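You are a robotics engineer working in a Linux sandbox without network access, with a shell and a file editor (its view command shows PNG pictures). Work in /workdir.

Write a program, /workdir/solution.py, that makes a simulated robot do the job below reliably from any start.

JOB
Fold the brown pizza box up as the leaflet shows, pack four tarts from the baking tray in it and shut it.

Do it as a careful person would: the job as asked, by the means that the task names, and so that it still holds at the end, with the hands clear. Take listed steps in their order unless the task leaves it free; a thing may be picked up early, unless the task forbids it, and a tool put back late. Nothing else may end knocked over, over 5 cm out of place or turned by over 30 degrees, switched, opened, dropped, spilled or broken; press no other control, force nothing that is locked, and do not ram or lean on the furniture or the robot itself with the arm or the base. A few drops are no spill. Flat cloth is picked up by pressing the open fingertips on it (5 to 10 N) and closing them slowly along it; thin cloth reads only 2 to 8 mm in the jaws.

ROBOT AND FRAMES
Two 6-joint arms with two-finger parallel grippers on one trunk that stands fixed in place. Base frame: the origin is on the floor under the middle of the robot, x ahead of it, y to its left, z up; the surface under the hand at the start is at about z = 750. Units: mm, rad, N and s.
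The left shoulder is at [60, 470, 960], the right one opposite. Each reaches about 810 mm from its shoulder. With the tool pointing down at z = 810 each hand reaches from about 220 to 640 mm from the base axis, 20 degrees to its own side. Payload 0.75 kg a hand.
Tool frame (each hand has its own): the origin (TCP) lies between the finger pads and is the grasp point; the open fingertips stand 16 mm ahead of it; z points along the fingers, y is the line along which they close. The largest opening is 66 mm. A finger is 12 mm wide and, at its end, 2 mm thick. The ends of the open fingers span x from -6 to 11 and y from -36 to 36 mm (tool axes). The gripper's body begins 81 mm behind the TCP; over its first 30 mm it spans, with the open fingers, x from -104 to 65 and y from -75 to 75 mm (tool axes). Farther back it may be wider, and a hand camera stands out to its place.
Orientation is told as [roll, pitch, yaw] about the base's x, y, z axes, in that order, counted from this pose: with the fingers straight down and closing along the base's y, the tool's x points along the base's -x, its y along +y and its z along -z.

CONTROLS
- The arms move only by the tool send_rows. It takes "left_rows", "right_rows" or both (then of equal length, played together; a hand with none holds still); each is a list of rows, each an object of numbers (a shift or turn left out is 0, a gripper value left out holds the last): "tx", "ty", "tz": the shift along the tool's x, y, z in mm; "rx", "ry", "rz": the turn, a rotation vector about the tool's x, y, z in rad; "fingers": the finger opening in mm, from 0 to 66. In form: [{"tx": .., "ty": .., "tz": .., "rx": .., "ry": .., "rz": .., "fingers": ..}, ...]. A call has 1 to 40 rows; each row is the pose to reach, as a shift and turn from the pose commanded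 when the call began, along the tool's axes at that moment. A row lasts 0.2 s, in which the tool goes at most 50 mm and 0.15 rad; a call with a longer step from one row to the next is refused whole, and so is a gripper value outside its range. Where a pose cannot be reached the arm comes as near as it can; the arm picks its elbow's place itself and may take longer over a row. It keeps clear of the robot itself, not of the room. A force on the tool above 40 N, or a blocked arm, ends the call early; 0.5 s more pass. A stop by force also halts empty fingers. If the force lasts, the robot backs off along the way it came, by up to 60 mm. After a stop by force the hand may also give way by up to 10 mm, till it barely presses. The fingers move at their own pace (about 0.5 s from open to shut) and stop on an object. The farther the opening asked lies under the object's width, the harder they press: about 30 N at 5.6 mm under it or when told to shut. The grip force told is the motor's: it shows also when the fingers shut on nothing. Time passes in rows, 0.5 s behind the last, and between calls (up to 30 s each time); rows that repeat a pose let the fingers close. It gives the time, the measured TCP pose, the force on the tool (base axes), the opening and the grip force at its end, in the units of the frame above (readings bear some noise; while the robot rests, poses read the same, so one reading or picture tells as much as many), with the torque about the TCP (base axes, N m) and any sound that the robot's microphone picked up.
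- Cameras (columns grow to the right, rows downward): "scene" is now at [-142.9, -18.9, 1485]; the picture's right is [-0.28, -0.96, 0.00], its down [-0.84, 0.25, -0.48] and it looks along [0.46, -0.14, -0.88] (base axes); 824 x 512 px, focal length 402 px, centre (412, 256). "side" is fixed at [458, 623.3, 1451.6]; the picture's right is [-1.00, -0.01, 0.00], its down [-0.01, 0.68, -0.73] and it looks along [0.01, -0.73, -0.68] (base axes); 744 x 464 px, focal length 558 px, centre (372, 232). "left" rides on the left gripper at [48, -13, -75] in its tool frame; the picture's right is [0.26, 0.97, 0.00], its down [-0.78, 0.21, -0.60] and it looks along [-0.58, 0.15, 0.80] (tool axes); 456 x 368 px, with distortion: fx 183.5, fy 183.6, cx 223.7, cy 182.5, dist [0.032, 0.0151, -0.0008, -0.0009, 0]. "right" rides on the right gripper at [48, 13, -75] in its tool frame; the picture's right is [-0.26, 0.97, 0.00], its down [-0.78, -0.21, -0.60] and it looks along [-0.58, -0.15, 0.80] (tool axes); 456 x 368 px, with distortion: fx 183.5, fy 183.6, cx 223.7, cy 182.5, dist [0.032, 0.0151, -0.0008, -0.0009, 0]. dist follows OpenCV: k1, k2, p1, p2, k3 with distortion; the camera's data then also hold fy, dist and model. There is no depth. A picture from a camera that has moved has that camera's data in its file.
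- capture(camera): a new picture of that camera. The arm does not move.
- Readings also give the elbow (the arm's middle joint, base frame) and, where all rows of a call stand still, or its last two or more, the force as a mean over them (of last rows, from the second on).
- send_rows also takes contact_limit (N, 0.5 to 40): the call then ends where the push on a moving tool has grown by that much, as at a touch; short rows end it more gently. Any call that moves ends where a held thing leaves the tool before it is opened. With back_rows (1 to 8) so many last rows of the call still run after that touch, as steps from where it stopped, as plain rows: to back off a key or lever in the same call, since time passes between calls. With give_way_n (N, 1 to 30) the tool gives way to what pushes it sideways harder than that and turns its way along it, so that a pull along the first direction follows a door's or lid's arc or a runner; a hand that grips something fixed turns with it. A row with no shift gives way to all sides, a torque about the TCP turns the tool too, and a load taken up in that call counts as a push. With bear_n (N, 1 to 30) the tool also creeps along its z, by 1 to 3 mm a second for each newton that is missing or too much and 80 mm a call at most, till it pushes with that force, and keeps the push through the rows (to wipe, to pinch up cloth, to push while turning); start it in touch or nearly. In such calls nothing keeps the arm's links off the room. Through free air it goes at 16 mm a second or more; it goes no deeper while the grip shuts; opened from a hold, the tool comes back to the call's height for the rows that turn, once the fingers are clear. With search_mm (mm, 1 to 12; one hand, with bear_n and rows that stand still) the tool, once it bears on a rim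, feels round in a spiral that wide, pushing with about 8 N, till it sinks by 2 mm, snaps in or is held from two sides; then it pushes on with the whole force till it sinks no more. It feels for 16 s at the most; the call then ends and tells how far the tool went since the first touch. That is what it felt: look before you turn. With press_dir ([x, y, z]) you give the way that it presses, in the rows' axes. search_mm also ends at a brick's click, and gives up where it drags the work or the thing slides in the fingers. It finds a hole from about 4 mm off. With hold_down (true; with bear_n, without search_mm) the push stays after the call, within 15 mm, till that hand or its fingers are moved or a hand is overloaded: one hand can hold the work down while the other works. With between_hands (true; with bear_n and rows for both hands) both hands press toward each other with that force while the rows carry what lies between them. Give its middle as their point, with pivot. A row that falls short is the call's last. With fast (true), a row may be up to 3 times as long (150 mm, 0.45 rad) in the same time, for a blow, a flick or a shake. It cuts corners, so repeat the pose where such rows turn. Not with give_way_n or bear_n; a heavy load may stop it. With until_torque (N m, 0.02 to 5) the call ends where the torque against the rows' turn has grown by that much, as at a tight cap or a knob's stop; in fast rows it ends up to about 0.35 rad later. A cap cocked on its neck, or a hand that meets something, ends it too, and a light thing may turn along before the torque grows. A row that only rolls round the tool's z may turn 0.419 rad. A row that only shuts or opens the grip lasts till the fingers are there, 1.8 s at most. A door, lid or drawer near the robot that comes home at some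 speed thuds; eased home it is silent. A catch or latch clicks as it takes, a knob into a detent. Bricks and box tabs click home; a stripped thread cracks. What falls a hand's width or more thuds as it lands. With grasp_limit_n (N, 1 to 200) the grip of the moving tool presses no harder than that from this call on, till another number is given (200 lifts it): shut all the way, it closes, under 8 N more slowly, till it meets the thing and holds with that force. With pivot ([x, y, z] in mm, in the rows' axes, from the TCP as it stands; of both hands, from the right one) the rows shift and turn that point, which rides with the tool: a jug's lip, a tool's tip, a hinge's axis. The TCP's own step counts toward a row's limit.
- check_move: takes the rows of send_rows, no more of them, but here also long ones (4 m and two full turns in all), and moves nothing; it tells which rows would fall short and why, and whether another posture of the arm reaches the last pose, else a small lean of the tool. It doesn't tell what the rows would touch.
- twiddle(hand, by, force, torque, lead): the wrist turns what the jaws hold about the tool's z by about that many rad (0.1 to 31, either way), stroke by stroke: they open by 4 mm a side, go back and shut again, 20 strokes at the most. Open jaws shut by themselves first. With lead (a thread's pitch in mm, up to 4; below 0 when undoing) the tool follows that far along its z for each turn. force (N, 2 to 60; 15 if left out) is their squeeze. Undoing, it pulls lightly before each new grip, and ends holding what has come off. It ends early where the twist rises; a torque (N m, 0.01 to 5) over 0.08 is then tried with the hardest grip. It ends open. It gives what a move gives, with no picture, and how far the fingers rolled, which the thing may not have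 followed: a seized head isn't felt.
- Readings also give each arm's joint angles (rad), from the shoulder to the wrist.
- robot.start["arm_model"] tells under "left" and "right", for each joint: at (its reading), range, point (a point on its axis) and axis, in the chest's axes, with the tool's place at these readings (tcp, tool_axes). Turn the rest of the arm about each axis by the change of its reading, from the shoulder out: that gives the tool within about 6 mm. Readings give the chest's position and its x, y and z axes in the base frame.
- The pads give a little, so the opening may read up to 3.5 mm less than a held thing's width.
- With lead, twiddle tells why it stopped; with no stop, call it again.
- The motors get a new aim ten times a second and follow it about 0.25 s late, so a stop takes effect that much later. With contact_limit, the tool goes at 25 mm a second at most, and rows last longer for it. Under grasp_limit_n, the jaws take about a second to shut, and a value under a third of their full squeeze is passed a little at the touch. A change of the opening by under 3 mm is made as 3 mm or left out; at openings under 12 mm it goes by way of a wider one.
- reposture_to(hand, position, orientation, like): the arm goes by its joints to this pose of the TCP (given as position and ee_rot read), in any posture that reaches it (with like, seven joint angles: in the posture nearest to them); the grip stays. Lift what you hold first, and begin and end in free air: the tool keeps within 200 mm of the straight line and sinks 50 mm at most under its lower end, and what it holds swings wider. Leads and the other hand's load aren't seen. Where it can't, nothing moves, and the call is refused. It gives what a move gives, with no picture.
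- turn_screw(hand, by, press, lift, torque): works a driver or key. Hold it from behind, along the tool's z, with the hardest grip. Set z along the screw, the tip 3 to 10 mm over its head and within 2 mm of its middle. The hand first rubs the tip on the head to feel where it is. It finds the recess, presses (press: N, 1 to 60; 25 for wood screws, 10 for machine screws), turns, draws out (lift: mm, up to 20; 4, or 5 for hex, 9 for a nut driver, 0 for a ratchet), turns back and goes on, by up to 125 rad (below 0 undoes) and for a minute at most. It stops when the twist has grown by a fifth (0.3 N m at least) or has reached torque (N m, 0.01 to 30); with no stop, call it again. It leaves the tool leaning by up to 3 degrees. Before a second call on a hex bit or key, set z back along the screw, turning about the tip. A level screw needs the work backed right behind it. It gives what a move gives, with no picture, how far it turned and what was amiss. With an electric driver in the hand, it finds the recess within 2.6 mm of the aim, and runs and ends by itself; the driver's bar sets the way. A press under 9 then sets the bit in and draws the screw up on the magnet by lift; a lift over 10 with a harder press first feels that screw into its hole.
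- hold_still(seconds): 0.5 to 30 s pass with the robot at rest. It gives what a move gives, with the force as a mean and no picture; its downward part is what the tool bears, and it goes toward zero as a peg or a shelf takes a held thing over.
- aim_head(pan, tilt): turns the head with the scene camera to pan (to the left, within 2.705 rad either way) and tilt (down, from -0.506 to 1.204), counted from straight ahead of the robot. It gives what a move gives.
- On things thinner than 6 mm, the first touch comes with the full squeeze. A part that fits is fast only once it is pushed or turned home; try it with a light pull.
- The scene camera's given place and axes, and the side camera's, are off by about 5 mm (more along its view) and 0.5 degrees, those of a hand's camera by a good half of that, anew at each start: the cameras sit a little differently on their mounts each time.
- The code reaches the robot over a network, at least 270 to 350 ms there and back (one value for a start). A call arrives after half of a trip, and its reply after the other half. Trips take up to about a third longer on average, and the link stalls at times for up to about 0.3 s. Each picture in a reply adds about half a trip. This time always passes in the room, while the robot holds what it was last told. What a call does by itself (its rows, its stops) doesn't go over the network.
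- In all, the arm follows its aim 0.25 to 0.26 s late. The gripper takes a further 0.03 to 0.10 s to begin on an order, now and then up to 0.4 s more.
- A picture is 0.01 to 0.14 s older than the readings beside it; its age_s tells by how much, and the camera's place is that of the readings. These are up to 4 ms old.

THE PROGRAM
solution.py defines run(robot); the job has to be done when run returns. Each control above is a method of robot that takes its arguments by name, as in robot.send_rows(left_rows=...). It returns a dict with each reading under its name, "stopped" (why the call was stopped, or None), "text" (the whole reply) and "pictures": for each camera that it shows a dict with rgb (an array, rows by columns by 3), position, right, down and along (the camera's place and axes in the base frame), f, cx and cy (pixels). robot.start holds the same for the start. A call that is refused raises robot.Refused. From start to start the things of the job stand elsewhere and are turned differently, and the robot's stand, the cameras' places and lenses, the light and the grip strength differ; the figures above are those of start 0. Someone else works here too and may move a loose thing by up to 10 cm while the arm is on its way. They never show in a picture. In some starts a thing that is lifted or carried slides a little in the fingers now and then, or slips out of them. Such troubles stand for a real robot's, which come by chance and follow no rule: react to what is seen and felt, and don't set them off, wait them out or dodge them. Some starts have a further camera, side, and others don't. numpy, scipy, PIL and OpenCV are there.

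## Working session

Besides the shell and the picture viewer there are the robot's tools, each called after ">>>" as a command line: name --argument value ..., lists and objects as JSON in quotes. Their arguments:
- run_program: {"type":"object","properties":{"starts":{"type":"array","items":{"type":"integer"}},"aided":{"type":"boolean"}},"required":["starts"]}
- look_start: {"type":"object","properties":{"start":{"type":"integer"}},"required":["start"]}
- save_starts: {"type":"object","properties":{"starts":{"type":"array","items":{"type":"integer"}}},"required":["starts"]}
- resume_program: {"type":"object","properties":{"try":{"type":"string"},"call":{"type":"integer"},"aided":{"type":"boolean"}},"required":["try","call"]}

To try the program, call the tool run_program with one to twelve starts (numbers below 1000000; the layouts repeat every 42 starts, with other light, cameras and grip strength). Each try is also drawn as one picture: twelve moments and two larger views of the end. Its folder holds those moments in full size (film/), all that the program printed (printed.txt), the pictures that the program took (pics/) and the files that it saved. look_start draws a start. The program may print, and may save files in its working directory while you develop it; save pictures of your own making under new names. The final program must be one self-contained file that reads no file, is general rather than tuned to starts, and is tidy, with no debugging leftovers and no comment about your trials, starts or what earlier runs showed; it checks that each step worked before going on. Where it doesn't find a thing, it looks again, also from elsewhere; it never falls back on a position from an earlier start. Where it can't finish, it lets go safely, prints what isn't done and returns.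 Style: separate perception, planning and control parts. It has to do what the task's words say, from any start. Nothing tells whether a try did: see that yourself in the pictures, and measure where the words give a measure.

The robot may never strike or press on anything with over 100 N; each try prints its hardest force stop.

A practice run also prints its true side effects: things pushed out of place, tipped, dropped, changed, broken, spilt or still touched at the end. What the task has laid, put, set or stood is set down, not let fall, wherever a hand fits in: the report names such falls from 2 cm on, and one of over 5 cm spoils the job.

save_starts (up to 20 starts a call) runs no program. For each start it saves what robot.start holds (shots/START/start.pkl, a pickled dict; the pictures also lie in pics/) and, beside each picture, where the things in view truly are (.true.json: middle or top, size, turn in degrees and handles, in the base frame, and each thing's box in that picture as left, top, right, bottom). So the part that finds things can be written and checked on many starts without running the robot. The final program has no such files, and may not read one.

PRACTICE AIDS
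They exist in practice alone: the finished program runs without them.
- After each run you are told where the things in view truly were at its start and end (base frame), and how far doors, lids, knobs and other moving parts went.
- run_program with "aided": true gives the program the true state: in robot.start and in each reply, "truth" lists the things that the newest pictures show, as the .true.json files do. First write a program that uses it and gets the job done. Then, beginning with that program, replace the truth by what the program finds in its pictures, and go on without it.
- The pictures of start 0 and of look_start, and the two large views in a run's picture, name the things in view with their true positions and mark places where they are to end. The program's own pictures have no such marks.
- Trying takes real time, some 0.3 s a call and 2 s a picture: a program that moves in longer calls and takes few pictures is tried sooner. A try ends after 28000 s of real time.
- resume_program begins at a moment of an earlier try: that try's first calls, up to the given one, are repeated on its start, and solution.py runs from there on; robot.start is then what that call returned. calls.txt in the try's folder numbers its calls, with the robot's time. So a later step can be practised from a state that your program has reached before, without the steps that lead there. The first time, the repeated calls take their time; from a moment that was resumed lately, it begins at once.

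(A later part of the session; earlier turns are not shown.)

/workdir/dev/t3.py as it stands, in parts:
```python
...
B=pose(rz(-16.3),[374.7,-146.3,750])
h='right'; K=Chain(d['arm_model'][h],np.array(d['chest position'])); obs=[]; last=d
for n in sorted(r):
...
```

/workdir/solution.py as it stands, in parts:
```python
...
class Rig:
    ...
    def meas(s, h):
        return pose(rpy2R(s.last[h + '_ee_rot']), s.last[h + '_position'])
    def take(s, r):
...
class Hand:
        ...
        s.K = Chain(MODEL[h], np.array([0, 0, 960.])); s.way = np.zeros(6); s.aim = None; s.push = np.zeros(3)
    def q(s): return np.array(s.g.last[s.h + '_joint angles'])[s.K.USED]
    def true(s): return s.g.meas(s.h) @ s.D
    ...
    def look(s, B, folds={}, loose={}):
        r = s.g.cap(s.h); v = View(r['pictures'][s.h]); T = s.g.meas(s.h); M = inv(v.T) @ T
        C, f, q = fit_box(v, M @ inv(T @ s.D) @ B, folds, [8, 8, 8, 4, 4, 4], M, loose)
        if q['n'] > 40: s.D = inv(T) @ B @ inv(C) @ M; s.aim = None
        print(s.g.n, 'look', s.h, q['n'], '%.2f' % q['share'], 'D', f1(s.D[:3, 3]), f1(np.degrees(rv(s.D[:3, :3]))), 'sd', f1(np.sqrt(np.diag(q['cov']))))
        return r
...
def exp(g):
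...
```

View /workdir/v/m.png

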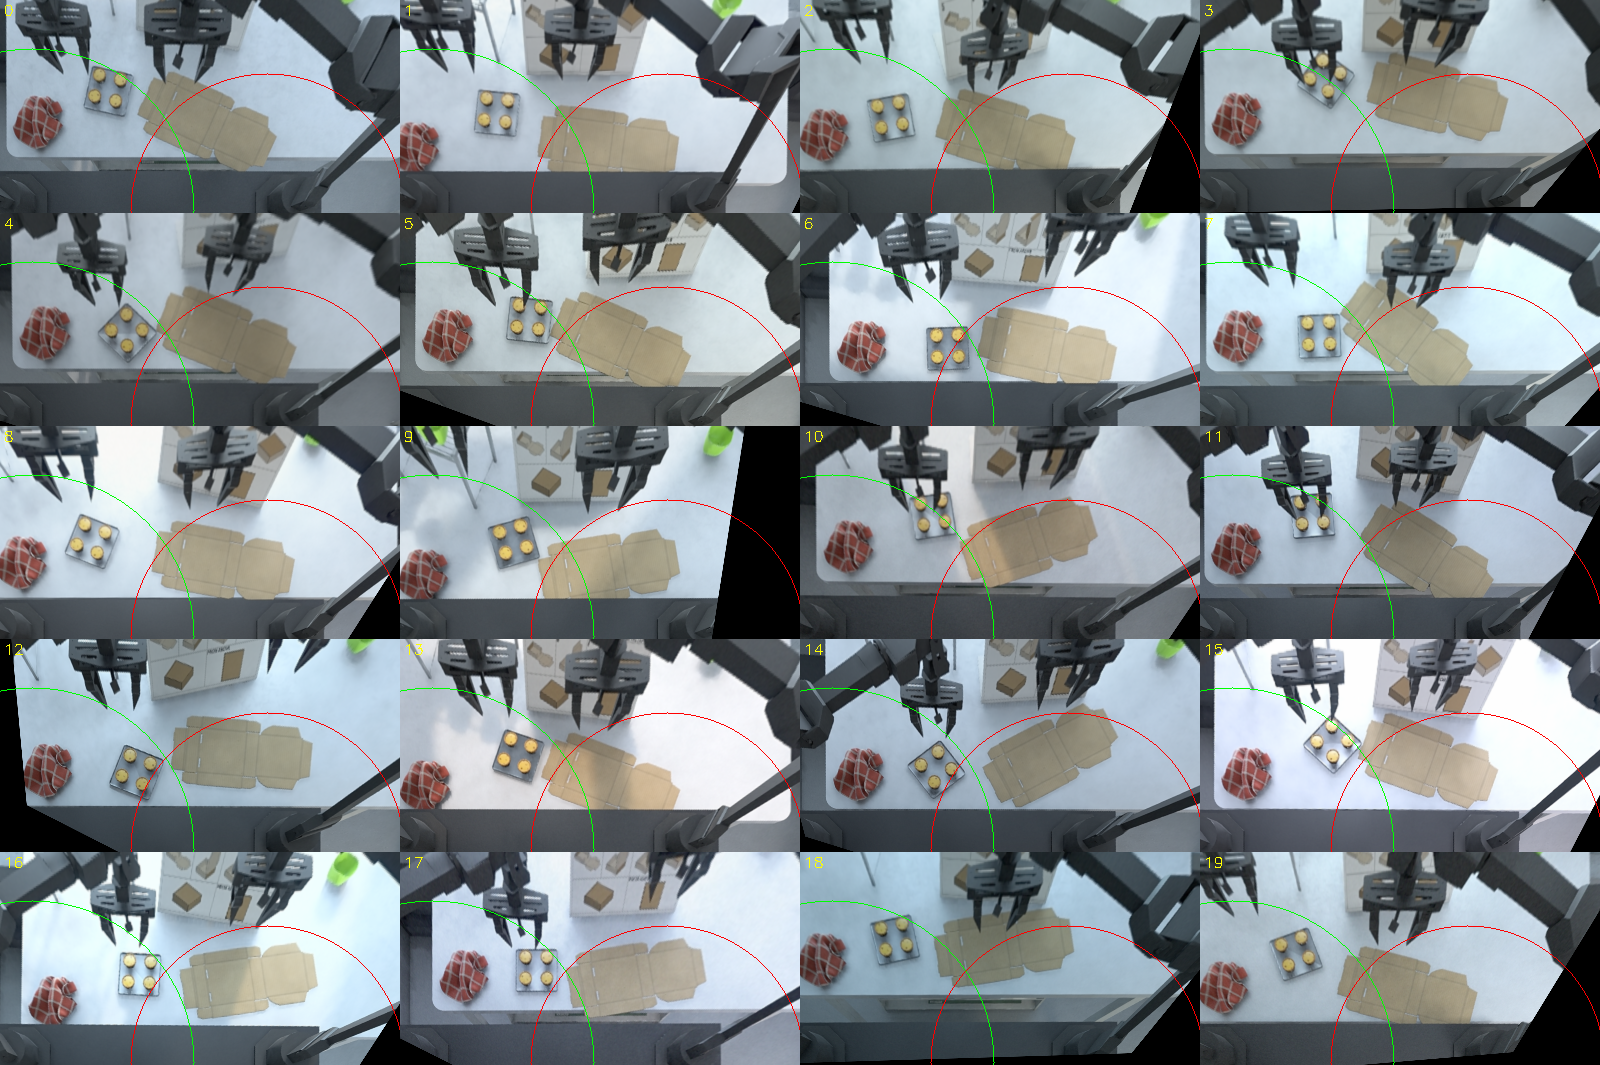

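```bash
mkdir -p /workdir/src; cd /workdir/src
cat > a_geom.py <<'E'
"""Folds a pizza box from its blank, packs four tarts in it and shuts it.

Lengths are in mm and angles in degrees, except joint angles, which are in rad.
The box frame lies on the table under the middle of the box's floor, with y
toward the roll-over front wall and x toward the side far from the robot.
The tip frame has the tool's axes and lies midway between the fingertips.
"""
import math
from collections import namedtuple

import cv2
import numpy as np
from scipy.spatial.transform import Rotation


# ==========================================================================
# Geometry
# ==========================================================================

def sin(degrees):
    return math.sin(math.radians(degrees))


def cos(degrees):
    return math.cos(math.radians(degrees))


def pose(rotation, position):
    frame = np.eye(4)
    frame[:3, :3] = rotation
    frame[:3, 3] = position
    return frame


def shift(x=0.0, y=0.0, z=0.0):
    return pose(np.eye(3), (x, y, z))


def twist(six):
    """The frame with this shift and rotation vector."""
    return pose(Rotation.from_rotvec(np.radians(six[3:6])).as_matrix(), six[:3])


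def untwist(frame):
    return np.r_[frame[:3, 3], np.degrees(Rotation.from_matrix(frame[:3, :3]).as_rotvec())]


def turn(x=0.0, y=0.0, z=0.0):
    return twist([0, 0, 0, x, y, z])


def inv(frame):
    return pose(frame[:3, :3].T, -frame[:3, :3].T @ frame[:3, 3])


def apply(frame, points):
    return np.asarray(points, float) @ frame[:3, :3].T + frame[:3, 3]


def blend(a, b, share):
    return a @ twist(untwist(inv(a) @ b) * share)


def heading(frame):
    return math.degrees(math.atan2(frame[1, 0], frame[0, 0]))


def square_up(columns):
    """The rotation nearest to three measured axes."""
    u, _, v = np.linalg.svd(np.array(columns, float).T)
    return u @ v


def unit(vectors):
    return vectors / (np.linalg.norm(vectors, axis=-1, keepdims=True) + 1e-9)


def slopes(function, at, step=0.02):
    """The Jacobian of a function, by differences."""
    middle = function(at)
    return np.array([(function(at + step * e) - middle) / step for e in np.eye(len(at))]).T


def inside(polygon, points):
    a = np.asarray(polygon, float)
    b = np.roll(a, -1, 0)
    x, y = points[:, :1], points[:, 1:2]
    with np.errstate(all='ignore'):
        crossing = a[:, 0] + (y - a[:, 1]) * (b[:, 0] - a[:, 0]) / (b[:, 1] - a[:, 1])
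        return (((a[:, 1] > y) != (b[:, 1] > y)) & (x < crossing)).sum(1) % 2 == 1


DOWN = turn(y=180)
TIP = shift(3.7, 0, 16)
OPEN = 66.0
TABLE = 750.0


class Chain:
    """One arm's six joints, from the robot's own arm model."""
    USED = [0, 1, 3, 4, 5, 6]

    def __init__(self, model, chest):
        self.zero = np.array(model['at'])[self.USED]
        self.limits = np.array(model['range'])[self.USED]
        self.points = np.array(model['point'])[self.USED] + chest
        self.axes = unit(np.array(model['axis'])[self.USED])
        self.tool = pose(square_up(model['tool_axes']), np.array(model['tcp']) + chest)
        self.shoulder = self.points[1]

    def forward(self, joints):
        """The tool's frame and its Jacobian."""
        frame, axes, points = np.eye(4), [], []
        turns = Rotation.from_rotvec(self.axes * (joints - self.zero)[:, None]).as_matrix()
        for axis, point, rotation in zip(self.axes, self.points, turns):
            axes.append(frame[:3, :3] @ axis)
            points.append(frame[:3, :3] @ point + frame[:3, 3])
            frame = frame @ pose(rotation, point - rotation @ point)
        frame = frame @ self.tool
        return frame, np.vstack([np.cross(axes, frame[:3, 3] - points).T, np.transpose(axes)])

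    def frame(self, joints):
        return self.forward(joints)[0]

    def solve(self, target, joints):
        """The joints nearest to the given ones that reach the target, and what they miss it by."""
        weights = np.array([1, 1, 1, 200, 200, 200.0])
        for _ in range(60):
            frame, jacobian = self.forward(joints)
            rotation = Rotation.from_matrix(target[:3, :3] @ frame[:3, :3].T).as_rotvec()
            error = np.r_[target[:3, 3] - frame[:3, 3], rotation] * weights
            if np.abs(error).max() < 0.02:
                break
            jacobian = jacobian * weights[:, None]
            step = np.linalg.solve(jacobian.T @ jacobian + 9 * np.eye(6), jacobian.T @ error)
            joints = joints + step / max(1, np.abs(step).max() / 0.3)
        return joints, np.abs(error).max()
E
cat > b_box.py <<'E'


# ==========================================================================
# The box: panels of the flat blank, each hinged to its parent
# ==========================================================================

CARD = 2.8
WALL = 48.0
SIDES = {'near': -1, 'far': 1}
Panel = namedtuple('Panel', 'parent crease axis outline')


def mirrored(outline):
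    return [(-x, y) for x, y in outline[::-1]]


def blank_panels():
    def across(parent, crease, way, half):
        return Panel(parent, (0, crease), (way, 0), half + mirrored(half))

    panels = {
        'floor': across(None, 0, 1, [(86.5, -91.5), (86.5, 91.5)]),
        'front': across('floor', 91.5, 1, [(86.5, 91.5), (86.5, 139.5)]),
        'top': across('front', 139.5, 1, [(82.5, 139.5), (82.5, 146.4)]),
        'inner': across('top', 146.4, 1, [(82.5, 146.4), (82.5, 191.5), (64, 191.5),
                                          (62, 194), (31, 194), (29, 191.5)]),
        'back': across('floor', -91.5, -1, [(86.5, -139.5), (86.5, -91.5)]),
        'lid': across('back', -139.5, -1, [(82, -312), (82, -139.5)]),
        'flap': across('lid', -312, -1, [(66, -350), (77, -312)]),
    }
    for name, sign in SIDES.items():
        place = list if sign > 0 else mirrored
        side = name + ' side'
        panels[side] = Panel('floor', (86.5 * sign, 0), (0, -sign), place(
            [(86.5, -88), (134.5, -88), (134.5, 88), (86.5, 88)]))
        panels[name + ' front ear'] = Panel(side, (0, 88), (1, 0), place(
            [(89.5, 88), (133, 88), (133, 128), (120, 146.5), (89.5, 146.5)]))
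        panels[name + ' back ear'] = Panel(side, (0, -88), (-1, 0), place(
            [(89.5, -142), (120, -142), (133, -124), (133, -88), (89.5, -88)]))
        panels[name + ' wing'] = Panel('lid', (82 * sign, 0), (0, -sign), place(
            [(82, -303), (121, -291), (121, -187), (109, -168), (95, -153), (82, -147)]))
    return panels


PANELS = blank_panels()
SLOTS = [[(x - 18, 82), (x - 18, 87), (x + 18, 87), (x + 18, 82)] for x in (47, -47)]


def panel_frames(folds):
    """For each panel, the map from the flat blank's coordinates to the box frame."""
    frames = {None: np.eye(4)}
    for name, panel in PANELS.items():
        hinge = np.array([*panel.crease, CARD / 2])
        rotation = turn(*np.multiply(panel.axis, folds.get(name, 0.0)))[:3, :3]
        frames[name] = frames[panel.parent] @ pose(rotation, hinge - rotation @ hinge)
    del frames[None]
    return frames


def edge_samples(gap=5.0):
    """Rows of panel number, place and direction along all edges of the blank."""
    rows = []
    for number, (name, panel) in enumerate(PANELS.items()):
        for outline in [panel.outline] + (SLOTS if name == 'floor' else []):
            corners = np.array(outline, float)
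            for a, b in zip(corners, np.roll(corners, -1, 0)):
                count = int(np.linalg.norm(b - a) / gap + 0.1)
                rows += [(number, *(a + (i + 0.5) / count * (b - a)), *unit(b - a)) for i in range(count)]
    return np.array(rows)


EDGES = edge_samples()


def ray_hits(frames, eye, points):
    """Per panel and point, where the ray through the point meets the panel: 1 at the point, inf if never."""
    hits = np.full((len(PANELS), len(points)), np.inf)
    for number, (name, panel) in enumerate(PANELS.items()):
        back = inv(frames[name])
        start = apply(back, eye)
        way = apply(back, points) - start
        with np.errstate(all='ignore'):
            share = (CARD / 2 - start[2]) / way[:, 2]
            spot = start + share[:, None] * way
        met = (share > 0) & inside(panel.outline, spot)
        for slot in SLOTS if name == 'floor' else []:
            met &= ~inside(slot, spot)
        hits[number, met] = share[met]
    return hits
E
cat > c_see.py <<'E'


# ==========================================================================
# Perception
# ==========================================================================

class View:
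    """One picture with its camera."""

    def __init__(self, picture):
        self.frame = pose(square_up([picture[k] for k in ('right', 'down', 'along')]), picture['position'])
        self.focal = np.array([picture['f'], picture.get('fy', picture['f'])])
        self.centre = np.array([picture['cx'], picture['cy']]) - 0.5
        self.distortion = np.array(picture.get('dist', np.zeros(5)), float)
        self.image = cv2.GaussianBlur(np.asarray(picture['rgb'], np.float32), (0, 0), 0.6)
        self.size = np.array(self.image.shape[1::-1])

    def project(self, points):
        depth = np.maximum(points[..., 2], 1e-3)
        x, y = points[..., 0] / depth, points[..., 1] / depth
        k1, k2, p1, p2, k3 = self.distortion
        r2 = np.minimum(x * x + y * y, 9)
        k = 1 + r2 * (k1 + r2 * (k2 + r2 * k3))
        bent = [x * k + 2 * p1 * x * y + p2 * (r2 + 2 * x * x), y * k + p1 * (r2 + 2 * y * y) + 2 * p2 * x * y]
        return np.clip(np.stack(bent, -1) * self.focal + self.centre, -9999, 9999)

    def shows(self, pixels, margin=3):
        return ((pixels > margin) & (pixels < self.size - 1 - margin)).all(-1)

    def sample(self, pixels, image=None):
        pixels = pixels.astype(np.float32)
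        return cv2.remap(self.image if image is None else image, pixels[..., 0], pixels[..., 1], cv2.INTER_LINEAR)

    def normals(self, points, along, outward):
        """Pixels of edge points, the edges' outward normals there, and their pixels per mm."""
        pixels = self.project(points)
        run = self.project(points + along) - pixels
        normal = unit(run[:, ::-1] * (1, -1))
        normal *= np.sign(np.sum(normal * (self.project(points + outward) - pixels), 1))[:, None]
        return pixels, normal, np.linalg.norm(run, axis=1)


def warmth(colour):
    return (colour[..., 0] - colour[..., 2]) / (colour[..., 0] + colour[..., 2] + 30)


def brightness(colour):
    return colour.sum(-1)


def card_to_ground(inner, outer):
    """How clearly brown card gives way to a paler, colder ground."""
    likely = ((brightness(outer) > 0.62 * brightness(inner)) & (brightness(inner) > 40)
              & (inner[..., 2] > 0.3 * inner[..., 0]))
    return likely * (warmth(inner) - warmth(outer)) / 0.07


def dark_to_light(inner, outer):
    return (brightness(outer) - brightness(inner)) / (brightness(outer) + brightness(inner) + 30) / 0.25


def find_edges(view, pixels, normals, reach, contrast):
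    """Offsets along the normals of the clearest steps in colour, and whether each is clear enough."""
    steps = np.arange(-reach - 3, reach + 3.01, 0.5)
    profile = view.sample(pixels[:, None] + normals[:, None] * steps[None, :, None])
    smooth = cv2.blur(profile, (3, 1))
    inner, outer, steps = smooth[:, 1:-11], smooth[:, 11:-1], steps[6:-6]
    score = contrast(inner, outer) * (1 - 0.4 * (steps / reach) ** 2)
    rows, best = np.arange(len(pixels)), score.argmax(1)
    inner, outer = inner[rows, best], outer[rows, best]
    window = profile[rows[:, None], best[:, None] + np.arange(1, 12)]
    mix = np.einsum('nkc,nc->nk', window - outer[:, None], inner - outer)
    mix /= np.sum((inner - outer) ** 2, 1)[:, None] + 1e-6
    return steps[best] - 2.75 + 0.5 * np.clip(mix, 0, 1).sum(1), score[rows, best] > 1


def robust_step(jacobian, offsets, found, scale, prior, at):
    """A step that moves edges onto their offsets, the pictures' information, and what is left over."""
    step = np.zeros(len(at))
    for _ in range(6):
        weights = found / (1 + ((offsets - jacobian @ step) / scale) ** 2) ** 2 / (3 * scale ** 2)
        information = jacobian.T @ (jacobian * weights[:, None])
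        step = np.linalg.solve(information + prior, jacobian.T @ (weights * offsets) - prior @ at)
    return step, information, offsets - jacobian @ step


def finger_edges():
    """Points, directions and outward ways of the open fingertips' outlines, in the tool frame."""
    rows = []
    for sign in (1, -1):
        for start, way, outward, places in (
                ((8.8, sign * (OPEN / 2 + 1), 16), (0.163, sign * 0.567, -1), (1, 0, 0), range(2, 23, 2)),
                ((-1.3, sign * OPEN / 2, 16), (1, 0, 0), (0, -sign, 0), range(2, 9)),
                ((-1.3, sign * OPEN / 2, 16), (-0.35, sign * 0.095, -1), (-1, 0, 0), range(2, 23, 2))):
            rows += [(np.add(start, np.multiply(way, s)), way, outward) for s in places]
    return np.array(rows, float).transpose(1, 0, 2)


def find_mount(view, stated):
    """Where a hand camera sits on its tool, from the open fingertips in its picture; None if unclear."""
    points, along, outward = finger_edges()
    back, offset = inv(stated), np.zeros(3)
    for reach in (14, 8, 4, 3):
        pixels, normals, _ = view.normals(apply(back, points - offset), along @ stated[:3, :3],
                                          outward @ stated[:3, :3])
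        offsets, found = find_edges(view, pixels, normals, reach, dark_to_light)
        jacobian = slopes(lambda x: np.sum(view.project(apply(back, points - x)) * normals, 1), offset)
        step, _, left = robust_step(jacobian, offsets, found, max(0.6, reach / 3), np.eye(3) / 25, offset)
        offset += step
    good = (found & (np.abs(left) < 0.8)).reshape(2, -1).mean(1)
    return shift(*offset) @ stated if good.min() > 0.7 else None


Outline = namedtuple('Outline', 'panels points pixels normals')


def box_outline(view, seen_at, folds):
    """The card's edges that should stand out against the table; seen_at is the box in the camera's frame."""
    frames = panel_frames(folds)
    panels = EDGES[:, 0].astype(int)
    maps = np.array(list(frames.values()))[panels]
    flat = np.c_[EDGES[:, 1:3], np.full(len(panels), CARD / 2)]
    points = np.einsum('nij,nj->ni', maps[:, :3, :3], flat) + maps[:, :3, 3]
    along, face = np.einsum('nij,nj->ni', maps[:, :3, :2], EDGES[:, 3:5]), maps[:, :3, 2]
    eye = inv(seen_at)[:3, 3]
    distance = np.linalg.norm(points - eye, axis=1)
    outward = unit(np.cross(along, points - eye))
    outward *= np.sign(np.sum(outward * np.cross(along, face), 1))[:, None]
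    hits = ray_hits(frames, eye, points)
    hits[panels, np.arange(len(panels))] = np.inf
    good = hits.min(0) > 1 - 2.5 / distance
    skin = np.sign(np.sum(outward * face, 1)) * CARD / 2
    flat[:, 2] += skin
    points += face * skin[:, None]
    pixel = distance / view.focal[0]
    for gap in (1.5, 3.5):
        good &= np.isinf(ray_hits(frames, eye, points + outward * (gap * pixel)[:, None]).min(0))
    points = apply(seen_at, points)
    pixels, normals, scale = view.normals(points, along @ seen_at[:3, :3].T, outward @ seen_at[:3, :3].T)
    good &= (points[:, 2] > 20) & view.shows(pixels) & (scale * pixel > 0.25)
    return Outline(panels[good], flat[good], pixels[good], normals[good])


Fit = namedtuple('Fit', 'seen_at folds spreads information matched missed')


def fit_box(view, seen_at, pivot, doubt, folds, spreads, reaches=(22, 14, 9, 5, 3, 3)):
    """Adjusts the box's place in the camera's frame (as a twist about the pivot, with covariance
    doubt) and the folds named in spreads, till the outline lies on the picture's edges."""
    names = list(spreads)
    prior = np.diag([0.0] * 6 + [spreads[name] ** -2.0 for name in names])
    prior[:6, :6] = np.linalg.inv(doubt)
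    change = np.zeros(len(prior))

    def state(x):
        bent = {name: folds.get(name, 0.0) + by for name, by in zip(names, x[6:])}
        return pivot @ twist(x) @ inv(pivot) @ seen_at, {**folds, **bent}

    def across(x):
        place, bent = state(x)
        maps = (place @ np.array(list(panel_frames(bent).values())))[outline.panels]
        points = np.einsum('nij,nj->ni', maps[:, :3, :3], outline.points) + maps[:, :3, 3]
        return np.sum(view.project(points) * outline.normals, 1)

    for reach in reaches:
        outline = box_outline(view, *state(change))
        if len(outline.panels) < 12:
            return None
        offsets, found = find_edges(view, outline.pixels, outline.normals, reach, card_to_ground)
        step, information, left = robust_step(slopes(across, change), offsets, found,
                                              max(0.8, reach / 4), prior, change)
        change = change + step
    matched = found & (np.abs(left) < 1.5)
    lit = brightness(view.sample(outline.pixels[:, None] + outline.normals[:, None] * [[[-4], [4]]]))
    hidden = lit.min(1) < 0.4 * np.median(lit[:, 0])
    total = np.linalg.inv(information + prior)
    return Fit(*state(change), dict(zip(names, np.sqrt(np.diag(total))[6:])),
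               np.linalg.inv(total[:6, :6]) - prior[:6, :6], int(matched.sum()), int((~matched & ~hidden).sum()))


class Calibration:
    """A Kalman filter over an arm's joint offsets (6), its tool offset (6) and the box's place (x, y, z, yaw)."""
    STRAY = np.diag(np.square([0.8, 0.8, 0.8, 0.25, 0.25, 0.25]))

    def __init__(self, chain, mount):
        self.chain, self.mount = chain, mount
        self.state = np.r_[np.zeros(14), TABLE, 0]
        self.doubt = np.diag(np.square([0.5, 1, 1.5, 2.5, 2.5, 3, 10, 10, 6, 2, 2, 2, 0, 0, 1.5, 0]))
        home = chain.frame(chain.zero)
        self.correct(lambda x: (self.tool(chain.zero, x) - home)[:3, 3], np.eye(3) * 5.0 ** 2)

    def tool(self, joints, state=None):
        state = self.state if state is None else state
        return self.chain.frame(joints + np.radians(state[:6])) @ twist(state[6:12])

    def joints(self, tool, near):
        """The joint readings at which the tool truly is at this frame, and what they miss it by."""
        offsets = np.radians(self.state[:6])
        joints, miss = self.chain.solve(tool @ inv(twist(self.state[6:12])), near + offsets)
        return joints - offsets, miss

    def box(self, state=None):
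        state = self.state if state is None else state
        return shift(*state[12:15]) @ turn(z=state[15])

    def expect_box(self, frame, spread, spread_turn):
        loose = [12, 13, 15]
        self.state[loose] = frame[0, 3], frame[1, 3], heading(frame)
        self.doubt[loose] = self.doubt[:, loose] = 0
        self.doubt[loose, loose] = np.square([spread, spread, spread_turn])

    def box_from_tool(self, joints, state=None):
        return inv(self.tool(joints, state)) @ self.box(state)

    def predict(self, joints):
        """The box in the camera's frame, and the covariance of that as a twist about the tool."""
        now = self.box_from_tool(joints)
        jacobian = slopes(lambda x: untwist(self.box_from_tool(joints, x) @ inv(now)), self.state)
        return inv(self.mount) @ now, jacobian @ self.doubt @ jacobian.T + self.STRAY

    def update(self, joints, fit):
        seen = self.mount @ fit.seen_at
        noise = np.linalg.inv(fit.information + 1e-5 * np.eye(6)) + self.STRAY
        self.correct(lambda x: untwist(self.box_from_tool(joints, x) @ inv(seen)), noise)

    def correct(self, error, noise):
        state = self.state
        for _ in range(3):
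            jacobian = slopes(error, state)
            gain = self.doubt @ jacobian.T @ np.linalg.inv(jacobian @ self.doubt @ jacobian.T + noise)
            state = self.state - gain @ (error(state) + jacobian @ (self.state - state))
        self.state = state
        self.doubt = self.doubt - gain @ jacobian @ self.doubt
        self.doubt = (self.doubt + self.doubt.T) / 2
E
cat > e_arm.py <<'E'


# ==========================================================================
# Control: one arm
# ==========================================================================

class Failure(Exception):
    """A step that could not be done."""


class Arm:
    """Moves the fingertips to true poses, with the joints' lag and give allowed for."""
    STIFFNESS = np.array([80.0, 270, 230, 55, 80, 10])
    ROW_SHIFT, ROW_TURN = 42.0, 7.5

    def __init__(self, robot, name):
        self.robot, self.name, self.reply = robot, name, robot.start
        self.chain = Chain(robot.start['arm_model'][name], np.array(robot.start['chest position']))
        stated = inv(self.read_pose()) @ View(robot.start['pictures'][name]).frame
        self.stated_mount = stated
        self.calibration = Calibration(self.chain, stated)
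        self.way = np.zeros(6)
        self.aim = self.joints()
        self.sent = None

    def reading(self, key):
        return self.reply[f'{self.name}_{key}']

    def read_pose(self):
        rotation = Rotation.from_euler('xyz', self.reading('ee_rot')).as_matrix()
        return pose(rotation @ DOWN[:3, :3], self.reading('position'))

    def joints(self):
        return self.chain.solve(self.read_pose(), np.array(self.reading('joint angles'))[Chain.USED])[0]

    def tip(self, joints=None):
        return self.calibration.tool(self.joints() if joints is None else joints) @ TIP

    def picture(self):
        return View(self.robot.capture(camera=self.name)['pictures'][self.name])

    def solve(self, tip, near):
        return self.calibration.joints(tip @ inv(TIP), near)

    def posture(self, tip):
        """The elbow-up joints for a tip frame, with the wrist's roll nearest to its middle; None if out of reach."""
        away = tip[:2, 3] - self.chain.shoulder[:2]
        bearing = math.atan2(away[1], away[0])
        roll = (bearing - math.radians(heading(tip @ DOWN)) + math.pi) % (2 * math.pi) - math.pi
        joints, miss = self.solve(tip, np.array([bearing, 0.5, 1.5, 0, 1.2, roll]))
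        low, high = self.chain.limits.T
        return joints if miss < 0.5 and joints[2] > 0.4 and (joints > low + 0.05).all() and (
            joints < high - 0.05).all() else None

    def lag(self, joints):
        """How far the command must lead the joints, given the way that each last went."""
        tool = self.chain.frame(joints)
        lever = np.linalg.norm((tool[:3, 3] - 150 * tool[:3, 2] - self.chain.shoulder)[:2])
        rising, falling = np.array([4, -2, 3, 6, 5, 5]), np.array([-4, -0.065 * lever, -15, -6, -6, -5])
        return (rising * (1 + self.way) + falling * (1 - self.way)) / 2000

    def command(self, joints, step):
        """The pose to send so that the joints come to these angles and the tips press as asked."""
        self.way = np.clip(self.way + (joints - self.aim) / 0.002, -1, 1)
        self.aim = joints
        tool, jacobian = self.chain.forward(joints)
        force = np.array([0, 0, -step.press])
        lever = tool[:3, :3] @ (TIP[:3, 3] + (0, step.lever, 0))
        torque = jacobian.T @ np.r_[force, np.cross(lever, force)] / 1000
        return self.chain.frame(joints + self.lag(joints) + torque / self.STIFFNESS)

    def settle(self):
        """In free air, gives the arm an absolute command, from which rows can be counted."""
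        target = self.command(self.joints(), Step(None))
        angles = Rotation.from_matrix((target @ DOWN)[:3, :3]).as_euler('xyz')
        self.reply = self.robot.reposture_to(hand=self.name, position=target[:3, 3].tolist(),
                                             orientation=angles.tolist())
        self.sent, self.in_step = target, True

    def follow(self, steps, **options):
        """Runs the steps; where the grip merely lost what it pinched, it goes on with the rest."""
        rows, last = [], self.sent
        for step in steps:
            joints, miss = self.solve(step.tip, self.aim)
            if miss > 2:
                raise Failure(f'a pose is out of the {self.name} arm\'s reach')
            target = self.command(joints, step)
            rows += [(target, step.fingers)]
        while rows:
            rows = self.send(rows, options)

    def send(self, rows, options):
        """Sends the first rows in one call and returns those that are still to do."""
        spread, last = [], self.sent
        for target, fingers in rows:
            change = untwist(inv(last) @ target)
            count = math.ceil(max(np.linalg.norm(change[:3]) / 48, np.linalg.norm(change[3:]) / 8.4, 1e-6))
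            spread += [(blend(last, target, (i + 1) / count), fingers) for i in range(count)]
            last = target
        now = spread[:40]
        message = []
        for target, fingers in now:
            change = untwist(inv(self.sent) @ target)
            row = dict(zip(('tx', 'ty', 'tz', 'rx', 'ry', 'rz'), [*change[:3], *np.radians(change[3:])]))
            message.append({**row, **({} if fingers is None else {'fingers': fingers})})
        message = [{key: float(value) for key, value in row.items()} for row in message]
        self.reply = self.robot.send_rows(**{self.name + '_rows': message}, **options)
        reason = self.reply['stopped']
        if not reason:
            self.sent = now[-1][0]
            return spread[40:]
        print('   STOP', reason[:90])
        self.sent, self.in_step = self.read_pose(), False
        if 'left the tool' not in reason:
            self.aim = self.joints()
            raise Failure(f'the {self.name} arm was {reason}')
        return spread[int(reason.split('row')[1].split()[0]):]

    def route(self, tip, fingers=None):
        """Steps along the straight line to a tip frame, turning the way that the wrist allows."""
        goal = self.posture(tip)
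        if goal is None:
            raise Failure(f'a pose is out of the {self.name} arm\'s reach')
        begin, start = self.aim, self.tip(self.aim)
        turns = [self.tip(begin + share * (goal - begin)) for share in np.linspace(0, 1, 9)]
        angle = sum(np.linalg.norm(untwist(inv(a) @ b)[3:]) for a, b in zip(turns, turns[1:]))
        count = math.ceil(max(np.linalg.norm(tip[:3, 3] - start[:3, 3]) / self.ROW_SHIFT, angle / self.ROW_TURN, 1))
        steps = []
        for share in np.arange(1, count + 1) / count:
            frame = self.tip(begin + share * (goal - begin))
            frame[:3, 3] = start[:3, 3] + share * (tip[:3, 3] - start[:3, 3])
            steps.append(Step(frame, fingers))
        return steps + steps[-1:]

    def travel(self, tip, fingers=None):
        if self.sent is None or not self.in_step:
            self.settle()
        self.follow(self.route(tip, fingers))

    def wait(self, seconds):
        self.reply = self.robot.hold_still(seconds=seconds)
E
cat > d_plan.py <<'E'


# ==========================================================================
# Planning
# ==========================================================================

# A tip frame, the opening, the downward force and how far along the tool's y that force acts.
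Step = namedtuple('Step', 'tip fingers press lever', defaults=(None, 0.0, 0.0))
PRESS = 9.0


class Pinch:
    """Poses for folding a flap that lies on the table: the inner fingertip presses on the parent
    panel, inset from the crease, while the outer one works the flap.  The crease frame lies on
    the table with y toward the flap."""

    def __init__(self, crease, length, flipped, inset):
        self.crease, self.length, self.inset = crease, length, inset
        self.flip = turn(z=180 * flipped)
        self.sign = -1 if flipped else 1

    def step(self, roll, width, press=PRESS, rise=0.0, back=0.0, squeeze=0.0):
        anchor = shift(0, -self.inset, CARD + rise + 2 * sin(max(roll, 0)))
        tip = self.crease @ anchor @ turn(x=roll) @ shift(0, width / 2, back) @ DOWN @ self.flip
        return Step(tip, width - squeeze, press, -self.sign * width / 2)

    def lower(self, height):
        return [self.step(-2, OPEN, 0, rise) for rise in (height / 2 + 6, 12, 5)] + [self.step(-2, OPEN)] * 2

    def lift(self, angle, roll):
        """Nips the flap's edge and rolls about the inner fingertip, which carries the edge up."""
        depth = self.length * sin(angle)
        steps = []
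        for now in [-2, -2, -2] + list(np.linspace(3, roll, int(roll / 6) + 1)):
            rise = min(depth + self.inset * sin(now), 0.75 * self.length)
            width = math.sqrt(self.length ** 2 - rise ** 2) + self.inset * cos(now) - 0.095 * depth
            steps.append(self.step(now, width - 2, squeeze=3))
        return steps

    def sweep(self, start, angle):
        """Takes the outer fingertip from a roll and opening onto an arc round the crease, and along it."""
        radius = min(0.6 * self.length, 0.62 * self.inset)

        def on_arc(at):
            x, z = self.inset + radius * cos(at) + CARD / 2 * sin(at), radius * sin(at) - CARD * cos(at)
            return math.degrees(math.atan2(z, x)), math.hypot(x, z)

        first = np.array(on_arc(120))
        path = list(np.linspace(start, first, 7)[1:]) + [on_arc(at) for at in np.linspace(120, angle, 6)[1:]]
        return [self.step(*place) for place in path]
E
cat > ../dev/build.py <<'E'
"""build.py [exp.py [run checkpoint]]: joins src into solution.py, with an experiment and a saved state if given."""
import sys, glob, base64, pickle, py_compile, time
parts = sorted(glob.glob('/workdir/src/*.py'))
text = ''.join(open(p).read() for p in parts)
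if len(sys.argv) > 1:
    state = 'None'
    if len(sys.argv) > 2:
        d = glob.glob(f'/workdir/runs/{sys.argv[2]}*')[0]
        blob = open(f'{d}/state_{sys.argv[3]}.pkl', 'rb').read()
        state = repr(base64.b64encode(blob)); print('resume', d.split('/')[-1], 'call', pickle.loads(blob)['n'])
    text += f'\nSTATE = {state}\n' + open('/workdir/dev/harness.py').read() + open(sys.argv[1]).read()
open('/workdir/solution.py', 'w').write(text)
py_compile.compile('/workdir/solution.py', doraise=True); print(time.strftime('%H:%M'))
E
```

```text
(no output)
```

```bash
cd /workdir
cat > src/f_job.py <<'E'


# ==========================================================================
# Control: the job
# ==========================================================================

class Job:
    HOVER = 70.0

    def __init__(self, robot):
        self.robot = robot
        self.right, self.left = Arm(robot, 'right'), Arm(robot, 'left')
        self.box = None
        self.folds = {}
        self.spreads = {}

    def look(self, guesses=({},), spread=8.0, spread_turn=3.0, arm=None):
        """Measures the box from where the hand is, trying each guess of the changed folds."""
        arm = arm or self.right
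        view, joints, calibration = arm.picture(), arm.joints(), arm.calibration
        if calibration.mount is arm.stated_mount and arm.reading('width') > OPEN - 1:
            mount = find_mount(view, arm.stated_mount)
            calibration.mount = calibration.mount if mount is None else mount
        if spread:
            calibration.expect_box(self.box, spread, spread_turn)
        seen_at, doubt = calibration.predict(joints)
        fits = [fit_box(view, seen_at, inv(calibration.mount), doubt, {**self.folds, **guess},
                        {**self.spreads, **{name: 12.0 for name in guess}}) for guess in guesses]
        fit = max(filter(None, fits), key=lambda f: f.matched - f.missed, default=None)
        if fit is None or fit.matched < 25:
            raise Failure('the box is not where it was expected')
        calibration.update(joints, fit)
        self.box = calibration.tool(joints) @ calibration.mount @ fit.seen_at
        self.folds = fit.folds
        self.spreads = {name: max(value, 1.5) for name, value in fit.spreads.items()}
        return fit

    def level_box(self):
        return shift(*self.box[:3, 3]) @ turn(z=heading(self.box))

    def drag(self, goal):
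        grip = shift(0, -20, CARD) @ DOWN
        self.right.travel(self.box @ shift(z=self.HOVER) @ grip, OPEN)
        self.look()
        start = self.level_box()
        steps = [Step(start @ shift(z=rise) @ grip) for rise in (40, 15, 5)]
        count = int(max(np.linalg.norm((goal - start)[:2, 3]) / 12, abs(heading(inv(start) @ goal)) / 3)) + 1
        for share in [0, 0] + list(np.arange(1, count + 1) / count) + [1, 1]:
            frame = shift(*(start[:3, 3] + share * (goal - start)[:3, 3] * (1, 1, 0)))
            frame = frame @ turn(z=heading(start) + share * heading(inv(start) @ goal))
            steps.append(Step(frame @ grip, OPEN, 7.0))
        self.right.follow(steps)
        self.box = self.right.tip() @ inv(grip)
        self.box = shift(*self.box[:2, 3], start[2, 3]) @ turn(z=heading(self.box))
        self.right.follow([Step(self.box @ shift(z=rise) @ grip) for rise in (5, 30, 70, 110, 110)])
        self.look(spread=10, spread_turn=8)
E
cat > dev/harness.py <<'E'
import pickle, base64, time
NAMES = {'right side': 'near side', 'left side': 'far side', 'right front ear': 'near front ear', 'left front ear': 'far front ear',
         'right back ear': 'near back ear', 'left back ear': 'far back ear', 'front wall': 'front', 'wall top': 'top', 'inner wall': 'inner',
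         'back wall': 'back', 'lid': 'lid', 'lid flap': 'flap', 'right lid wing': 'near wing', 'left lid wing': 'far wing'}
def f1(v): return '[' + ' '.join('%.1f' % x for x in np.ravel(v)) + ']'
def short(n): return ''.join(w[0] for w in n.split()) if ' ' in n else n
class Spy:
    def __init__(s, robot, n):
        s.robot, s.n, s.start, s.truth, s.log, s.Refused = robot, n, robot.start, robot.start.get('truth', []), [], robot.Refused
    def __getattr__(s, name):
        f = getattr(s.robot, name)
        def call(**k):
            r = f(**k); s.n += 1
            if r.get('truth') and r.get('pictures'): s.truth = r['truth']
            s.last = r
            for line in r['text'].split('\n'):
                if 'sound' in line or 'click' in line or 'thud' in line: print('   HEARD', s.n, line)
            return r
        return call
    def true_folds(s):
        return {NAMES.get(t['name'][16:], t['name']): t['now'] for t in s.truth if 'now' in t}
    def true_box(s):
        b = [t for t in s.truth if t['name'] == 'brown pizza box']
        return shift(b[0]['centre'][0], b[0]['centre'][1], 750) @ turn(z=b[0]['yaw'] - 180) if b else None
LOOKS, MOVES = [], []
class Dev(Job):
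    def look(s, *a, **k):
        arm = k.get('arm') or s.right
        before = dict(box=s.box, folds=dict(s.folds), spreads=dict(s.spreads), cal=pickle.dumps(arm.calibration.__dict__ | {'chain': None}), a=a, k={x: y for x, y in k.items() if x != 'arm'}, joints=arm.joints(), arm=arm.name)
        t = time.time()
        try:
            fit = Job.look(s, *a, **k)
        finally:
            LOOKS.append(dict(before, n=s.robot.n, pic=s.robot.last['pictures'].get(arm.name), truth=s.robot.true_folds(), tbox=s.robot.true_box(), after=(s.box, dict(s.folds))))
        tf = s.robot.true_folds(); tb = s.robot.true_box()
        names = [n for n in PANELS if abs(s.folds.get(n, 0)) > 2 or abs(tf.get(n, 0)) > 2]
        print(s.robot.n, 'look %d/%d' % (fit.matched, fit.missed), 'box', f1([*s.box[:3, 3], heading(s.box)]), 'tilt', f1(np.degrees(s.box[:2, 2])), 'true', f1([*tb[:2, 3], heading(tb)]) if tb is not None else '',
              ' '.join('%s=%.0f(%s)' % (short(n), s.folds.get(n, 0), '%.0f' % tf[n] if n in tf else '?') for n in names))
        if k.get('cheat', CHEAT):
            for n in tf:
                if abs(tf[n] - s.folds.get(n, 0)) > 6: s.folds[n] = tf[n]; s.spreads[n] = 3.0; print('   cheat', n)
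        return fit
    def peek(s, tag='', cam='right'):
        s.robot.capture(camera=cam); tb = s.robot.true_box()
        print(s.robot.n, 'peek', tag, f1([*tb[:2, 3], heading(tb)]) if tb is not None else '', ' '.join('%s=%.0f' % (short(n), v) for n, v in sorted(s.robot.true_folds().items()) if abs(v) > 2))
    def tell(s, tag, frame=None, arm=None):
        arm = arm or s.right; frame = s.box if frame is None else frame
        T = inv(frame) @ arm.tip(); A = inv(frame) @ arm.tip(arm.aim)
        print(s.robot.n, tag, 't%.0f' % arm.reply['time'], 'tip', f1(T[:3, 3]), 'err', f1((T - A)[:3, 3]), 'rot', f1(untwist(T @ inv(A))[3:]), 'F', f1(frame[:3, :3].T @ arm.reading('force')), 'w', arm.reading('width'), 'g', arm.reading('grasp_force'))
    def save(s, name):
        arms = {a.name: {k: v for k, v in a.__dict__.items() if k not in ('robot', 'chain', 'calibration', 'reply')} | {'reply': {k: v for k, v in a.reply.items() if k not in ('pictures', 'truth', 'arm_model', 'text')}, 'chain': a.chain.__dict__,
                'calibration': {k: v for k, v in a.calibration.__dict__.items() if k != 'chain'}} for a in (s.right, s.left)}
        pickle.dump(dict(n=s.robot.n, arms=arms, job={k: v for k, v in s.__dict__.items() if k not in ('robot', 'right', 'left')}), open(f'state_{name}.pkl', 'wb'))
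        print('saved', name, s.robot.n)
CHEAT = True
_send = Arm.send
def send(s, rows, options):
    out = _send(s, rows, options)
    MOVES.append(dict(n=s.robot.n, arm=s.name, sent=s.sent, joints=s.joints(), aim=s.aim, way=s.way, ok=s.in_step, left=len(out), force=s.reading('force'), torque=s.reading('ft_torque')))
    return out
Arm.send = send
def run(robot):
    if STATE:
        st = pickle.loads(base64.b64decode(STATE)); spy = Spy(robot, st['n'])
        job = Dev.__new__(Dev); job.__dict__.update(st['job']); job.robot = spy
        for name, d in st['arms'].items():
            a = Arm.__new__(Arm); a.__dict__.update(d); a.robot = spy
            a.chain = Chain.__new__(Chain); a.chain.__dict__.update(d['chain'])
            a.calibration = Calibration.__new__(Calibration); a.calibration.__dict__.update(d['calibration'], chain=a.chain)
            setattr(job, name, a)
    else:
        job = Dev(Spy(robot, 0))
    t = time.time()
    try:
        exp(job)
    except Failure as e:
        print('FAILURE', e)
    finally:
        job.save('end'); pickle.dump(dict(looks=LOOKS, moves=MOVES), open('log.pkl', 'wb')); print('real %.0f s' % (time.time() - t))
E
cat > dev/x1.py <<'E'
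def crease_frame(j, name):
    p = PANELS[name]
    return j.box @ shift(*p.crease) @ turn(z=math.degrees(math.atan2(p.axis[1], p.axis[0])))
def exp(j):
    R = j.right
    j.box = j.robot.true_box() @ shift(5, -4) @ turn(z=2)
    R.travel(j.box @ shift(-30, -90, 150) @ DOWN, OPEN); j.tell('view')
    j.look(spread=15); print('mount', f1(R.calibration.mount[:3, 3] - R.stated_mount[:3, 3]))
    j.drag(shift(410, -280, 750))
    for T in (shift(-40, 0, 90) @ turn(z=-70) @ turn(x=30), shift(0, 60, 90) @ turn(x=35), shift(-60, -20, 80) @ turn(z=90) @ turn(x=35)):
        R.travel(j.box @ T @ DOWN, OPEN); j.tell('cal'); j.look(spread=0)
    print('cal', f1(R.calibration.state), f1(np.sqrt(np.diag(R.calibration.doubt))))
    j.save('cal')
    for name, flipped, hold in (('near side', 0, 0), ('far side', 1, 6)):
        guesses = ({},)
        for k in range(4):
            a = j.folds.get(name, 0)
            P = lambda: Pinch(crease_frame(j, name), 48, flipped, min(40, OPEN - 48 * cos(a) - 1.4 * sin(a) - 6))
            R.travel(P().step(-2, OPEN, 0, j.HOVER).tip, OPEN)
            j.look(guesses); a = j.folds.get(name, 0)
            if a > 72 or k == 3: break
            p = P()
            R.follow(p.lower(j.HOVER)); j.tell('down', p.crease)
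            steps = p.lift(a, 45) if a < 50 else [p.step(10, 60)]
            R.follow(steps); j.tell('lift', p.crease); j.peek()
            roll, w = (45, steps[-1].fingers + 3) if a < 50 else (10, 60)
            if a > 15:
                steps = p.sweep((roll, w), 145); R.follow(steps + steps[-1:]); j.tell('sweep', p.crease); j.peek()
                roll, w = 35, 12
                if hold: R.wait(hold)
            R.follow([p.step(roll, w + 4, 3), p.step(roll - 5, (w + OPEN) / 2, 0, 3), p.step(roll - 12, OPEN, 0, 10), p.step(roll - 19, OPEN, 0, 35), p.step(roll - 26, OPEN, 0, 60)])
            guesses = [{name: x} for x in ((10, 30) if a <= 15 else (35, 55, 75))]
        j.save(name[:-5])
E
python3 dev/build.py dev/x1.py
cat > dev/dry.py <<'E'
"""Dry run of solution.py against a kinematic stand-in (no pictures) to catch slips of the pen."""
import pickle, sys, numpy as np
g = {}; exec(open('/workdir/solution.py').read(), g); G = type('G', (), g)
st = pickle.load(open('/workdir/shots/%s/start.pkl' % (sys.argv[1] if len(sys.argv) > 1 else 0), 'rb'))
import json, glob
truth = [t for f in glob.glob('/workdir/shots/%s/pics/*.true.json' % (sys.argv[1] if len(sys.argv) > 1 else 0)) for t in json.load(open(f))['things']]
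class Fake:
    class Refused(Exception): pass
    def __init__(s):
        s.start = dict(st, truth=truth); s.t = 0; s.r = dict(s.start)
        s.K = {h: g['Chain'](st['arm_model'][h], np.array(st['chest position'])) for h in ('left', 'right')}
        s.q = {h: s.K[h].zero.copy() for h in s.K}; s.cmd = {h: s.K[h].tool for h in s.K}; s.w = {h: 66. for h in s.K}
        if g.get('STATE'):
            for h, d in pickle.loads(g['base64'].b64decode(g['STATE']))['arms'].items():
                s.K[h].__dict__.update(d['chain']); s.q[h] = d['aim']; s.cmd[h] = d['sent'] if d['sent'] is not None else s.K[h].tool
    def reply(s):
        r = dict(s.r, stopped=None, text='', time=s.t)
        for h in s.K:
            T = s.cmd[h]; r[h + '_position'] = T[:3, 3]; r[h + '_ee_rot'] = g['Rotation'].from_matrix((T @ g['DOWN'])[:3, :3]).as_euler('xyz')
            r[h + '_joint angles'] = np.insert(s.q[h], 2, 0); r[h + '_width'] = s.w[h]
        return r
    def go(s, h, T):
        s.cmd[h] = T; s.q[h], miss = s.K[h].solve(T, s.q[h]); lo, hi = s.K[h].limits.T
        if miss > 1 or (s.q[h] < lo).any() or (s.q[h] > hi).any(): print('   !! out of reach', h, np.round(s.q[h], 2), miss)
    def reposture_to(s, hand, position, orientation):
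        s.go(hand, g['pose'](g['Rotation'].from_euler('xyz', orientation).as_matrix() @ g['DOWN'][:3, :3], position)); s.t += 1.5; return s.reply()
    def send_rows(s, **k):
        for h in s.K:
            rows = k.get(h + '_rows'); A = s.cmd[h]; L = A
            for row in rows or []:
                T = A @ g['twist']([row['tx'], row['ty'], row['tz'], *np.degrees([row['rx'], row['ry'], row['rz']])])
                d = g['untwist'](g['inv'](L) @ T); assert np.linalg.norm(d[:3]) <= 50 and np.linalg.norm(d[3:]) <= 8.59, d
                assert 0 <= row.get('fingers', 0) <= 66, row
                s.go(h, T); L = T; s.w[h] = row.get('fingers', s.w[h]); s.t += .2
        s.t += .9; return s.reply()
    def capture(s, camera): s.t += .4; return s.reply()
    def hold_still(s, seconds): s.t += seconds; return s.reply()
    def aim_head(s, **k): return s.reply()
def look(s, guesses=({},), *a, **k):
    s.robot.capture(camera='right'); s.folds.update(list(guesses)[-1]); return g['Fit'](0, 0, 0, 0, 99, 0)
g['Job'].look = look; g['CHEAT'] = False
import os; os.chdir('/tmp'); f = Fake(); g['run'](f); print('sim time', f.t)
E
python3 dev/dry.py | cut -c1-170 | tail -40
```

```text
17:48
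2 view t4 tip [-27.4 -91.1 149.9] err [2.6 -1.1 -0.0] rot [0.1 -0.4 0.2] F [-0.2 0.3 -0.3] w 66.0 g 0.1
3 look 99/0 box [440.9 -154.7 750.0 -22.0] tilt [0.0 0.0] true [438.0 -149.0 -24.0] 
mount [0.0 0.0 0.0]
5 look 99/0 box [440.9 -154.7 750.0 -22.0] tilt [0.0 0.0] true [438.0 -149.0 -24.0] 
8 look 99/0 box [411.5 -282.0 750.0 0.3] tilt [0.0 0.0] true [438.0 -149.0 -24.0] 
9 cal t16 tip [-37.9 0.3 96.3] err [2.1 0.3 6.3] rot [0.7 -0.9 -0.1] F [-0.1 0.4 -0.3] w 66.0 g 0.1
10 look 99/0 box [411.5 -282.0 750.0 0.3] tilt [0.0 0.0] true [438.0 -149.0 -24.0] 
11 cal t21 tip [-0.7 59.3 90.8] err [-0.7 -0.7 0.8] rot [0.3 0.2 -0.1] F [-0.1 0.4 -0.3] w 66.0 g 0.1
12 look 99/0 box [411.5 -282.0 750.0 0.3] tilt [0.0 0.0] true [438.0 -149.0 -24.0] 
13 cal t25 tip [-56.0 -18.3 83.0] err [4.0 1.7 3.0] rot [0.2 -0.7 0.7] F [-0.1 0.4 -0.3] w 66.0 g 0.1
14 look 99/0 box [411.5 -282.0 750.0 0.3] tilt [0.0 0.0] true [438.0 -149.0 -24.0] 
cal [0.0 0.0 0.0 0.0 0.0 0.0 0.0 0.0 0.0 0.0 0.0 0.0 0.0 0.0 750.0 0.0] [0.5 0.8 1.2 2.0 2.0 3.0 7.3 7.4 5.4 2.0 2.0 2.0 0.0 0.0 1.5 0.0]
saved cal 14
16 look 99/0 box [411.5 -282.0 750.0 0.3] tilt [0.0 0.0] true [438.0 -149.0 -24.0] 
17 down t30 tip [-3.1 26.3 -2.6] err [-3.1 5.3 -4.3] rot [0.7 0.7 0.1] F [0.4 0.1 -0.3] w 66.0 g 0.1
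18 lift t33 tip [0.7 2.5 19.8] err [0.7 -4.5 -3.4] rot [-0.7 -0.5 -0.0] F [0.4 0.1 -0.3] w 50.72932861830944 g 0.1
19 peek  [438.0 -149.0 -24.0] 
22 look 99/0 box [411.5 -282.0 750.0 0.3] tilt [0.0 0.0] true [438.0 -149.0 -24.0] ns=30(0)
23 down t39 tip [-5.1 19.2 -2.8] err [-5.1 3.9 -4.4] rot [0.7 0.7 -0.3] F [0.4 0.1 -0.3] w 66.0 g 0.1
24 lift t42 tip [0.5 -8.1 14.7] err [0.5 -4.5 -3.6] rot [-0.7 -0.5 -0.0] F [0.4 0.1 -0.3] w 37.00657094373922 g 0.1
25 peek  [438.0 -149.0 -24.0] 
26 sweep t46 tip [0.4 -17.7 4.9] err [0.4 -4.7 -3.6] rot [-0.7 -0.4 -0.0] F [0.4 0.1 -0.3] w 12.835125681999296 g 0.1
27 peek  [438.0 -149.0 -24.0] 
30 look 99/0 box [411.5 -282.0 750.0 0.3] tilt [0.0 0.0] true [438.0 -149.0 -24.0] ns=75(0)
saved near 30
32 look 99/0 box [411.5 -282.0 750.0 0.3] tilt [0.0 0.0] true [438.0 -149.0 -24.0] ns=75(0)
33 down t55 tip [3.0 16.8 -7.8] err [3.0 -4.1 -9.5] rot [-0.8 -0.1 -0.1] F [-0.4 -0.1 -0.3] w 66.0 g 0.1
34 lift t58 tip [1.7 -1.3 12.6] err [1.7 -8.3 -10.6] rot [-1.6 -0.4 0.1] F [-0.4 -0.1 -0.3] w 50.72932861830944 g 0.1
35 peek  [438.0 -149.0 -24.0] 
38 look 99/0 box [411.5 -282.0 750.0 0.3] tilt [0.0 0.0] true [438.0 -149.0 -24.0] ns=75(0) fs=30(?)
39 down t64 tip [-0.6 9.6 -7.6] err [-0.6 -5.6 -9.3] rot [-0.8 -0.1 0.1] F [-0.4 -0.1 -0.3] w 66.0 g 0.1
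40 lift t67 tip [1.8 -12.0 8.0] err [1.8 -8.4 -10.3] rot [-1.6 -0.4 0.1] F [-0.4 -0.1 -0.3] w 37.00657094373922 g 0.1
41 peek  [438.0 -149.0 -24.0] 
42 sweep t71 tip [1.9 -21.5 -1.5] err [1.9 -8.5 -10.0] rot [-1.6 -0.4 0.1] F [-0.4 -0.1 -0.3] w 12.835125681999296 g 0.1
43 peek  [438.0 -149.0 -24.0] 
47 look 99/0 box [411.5 -282.0 750.0 0.3] tilt [0.0 0.0] true [438.0 -149.0 -24.0] ns=75(0) fs=75(?)
saved far 47
saved end 47
real 0 s
sim time 81.20000000000027
```

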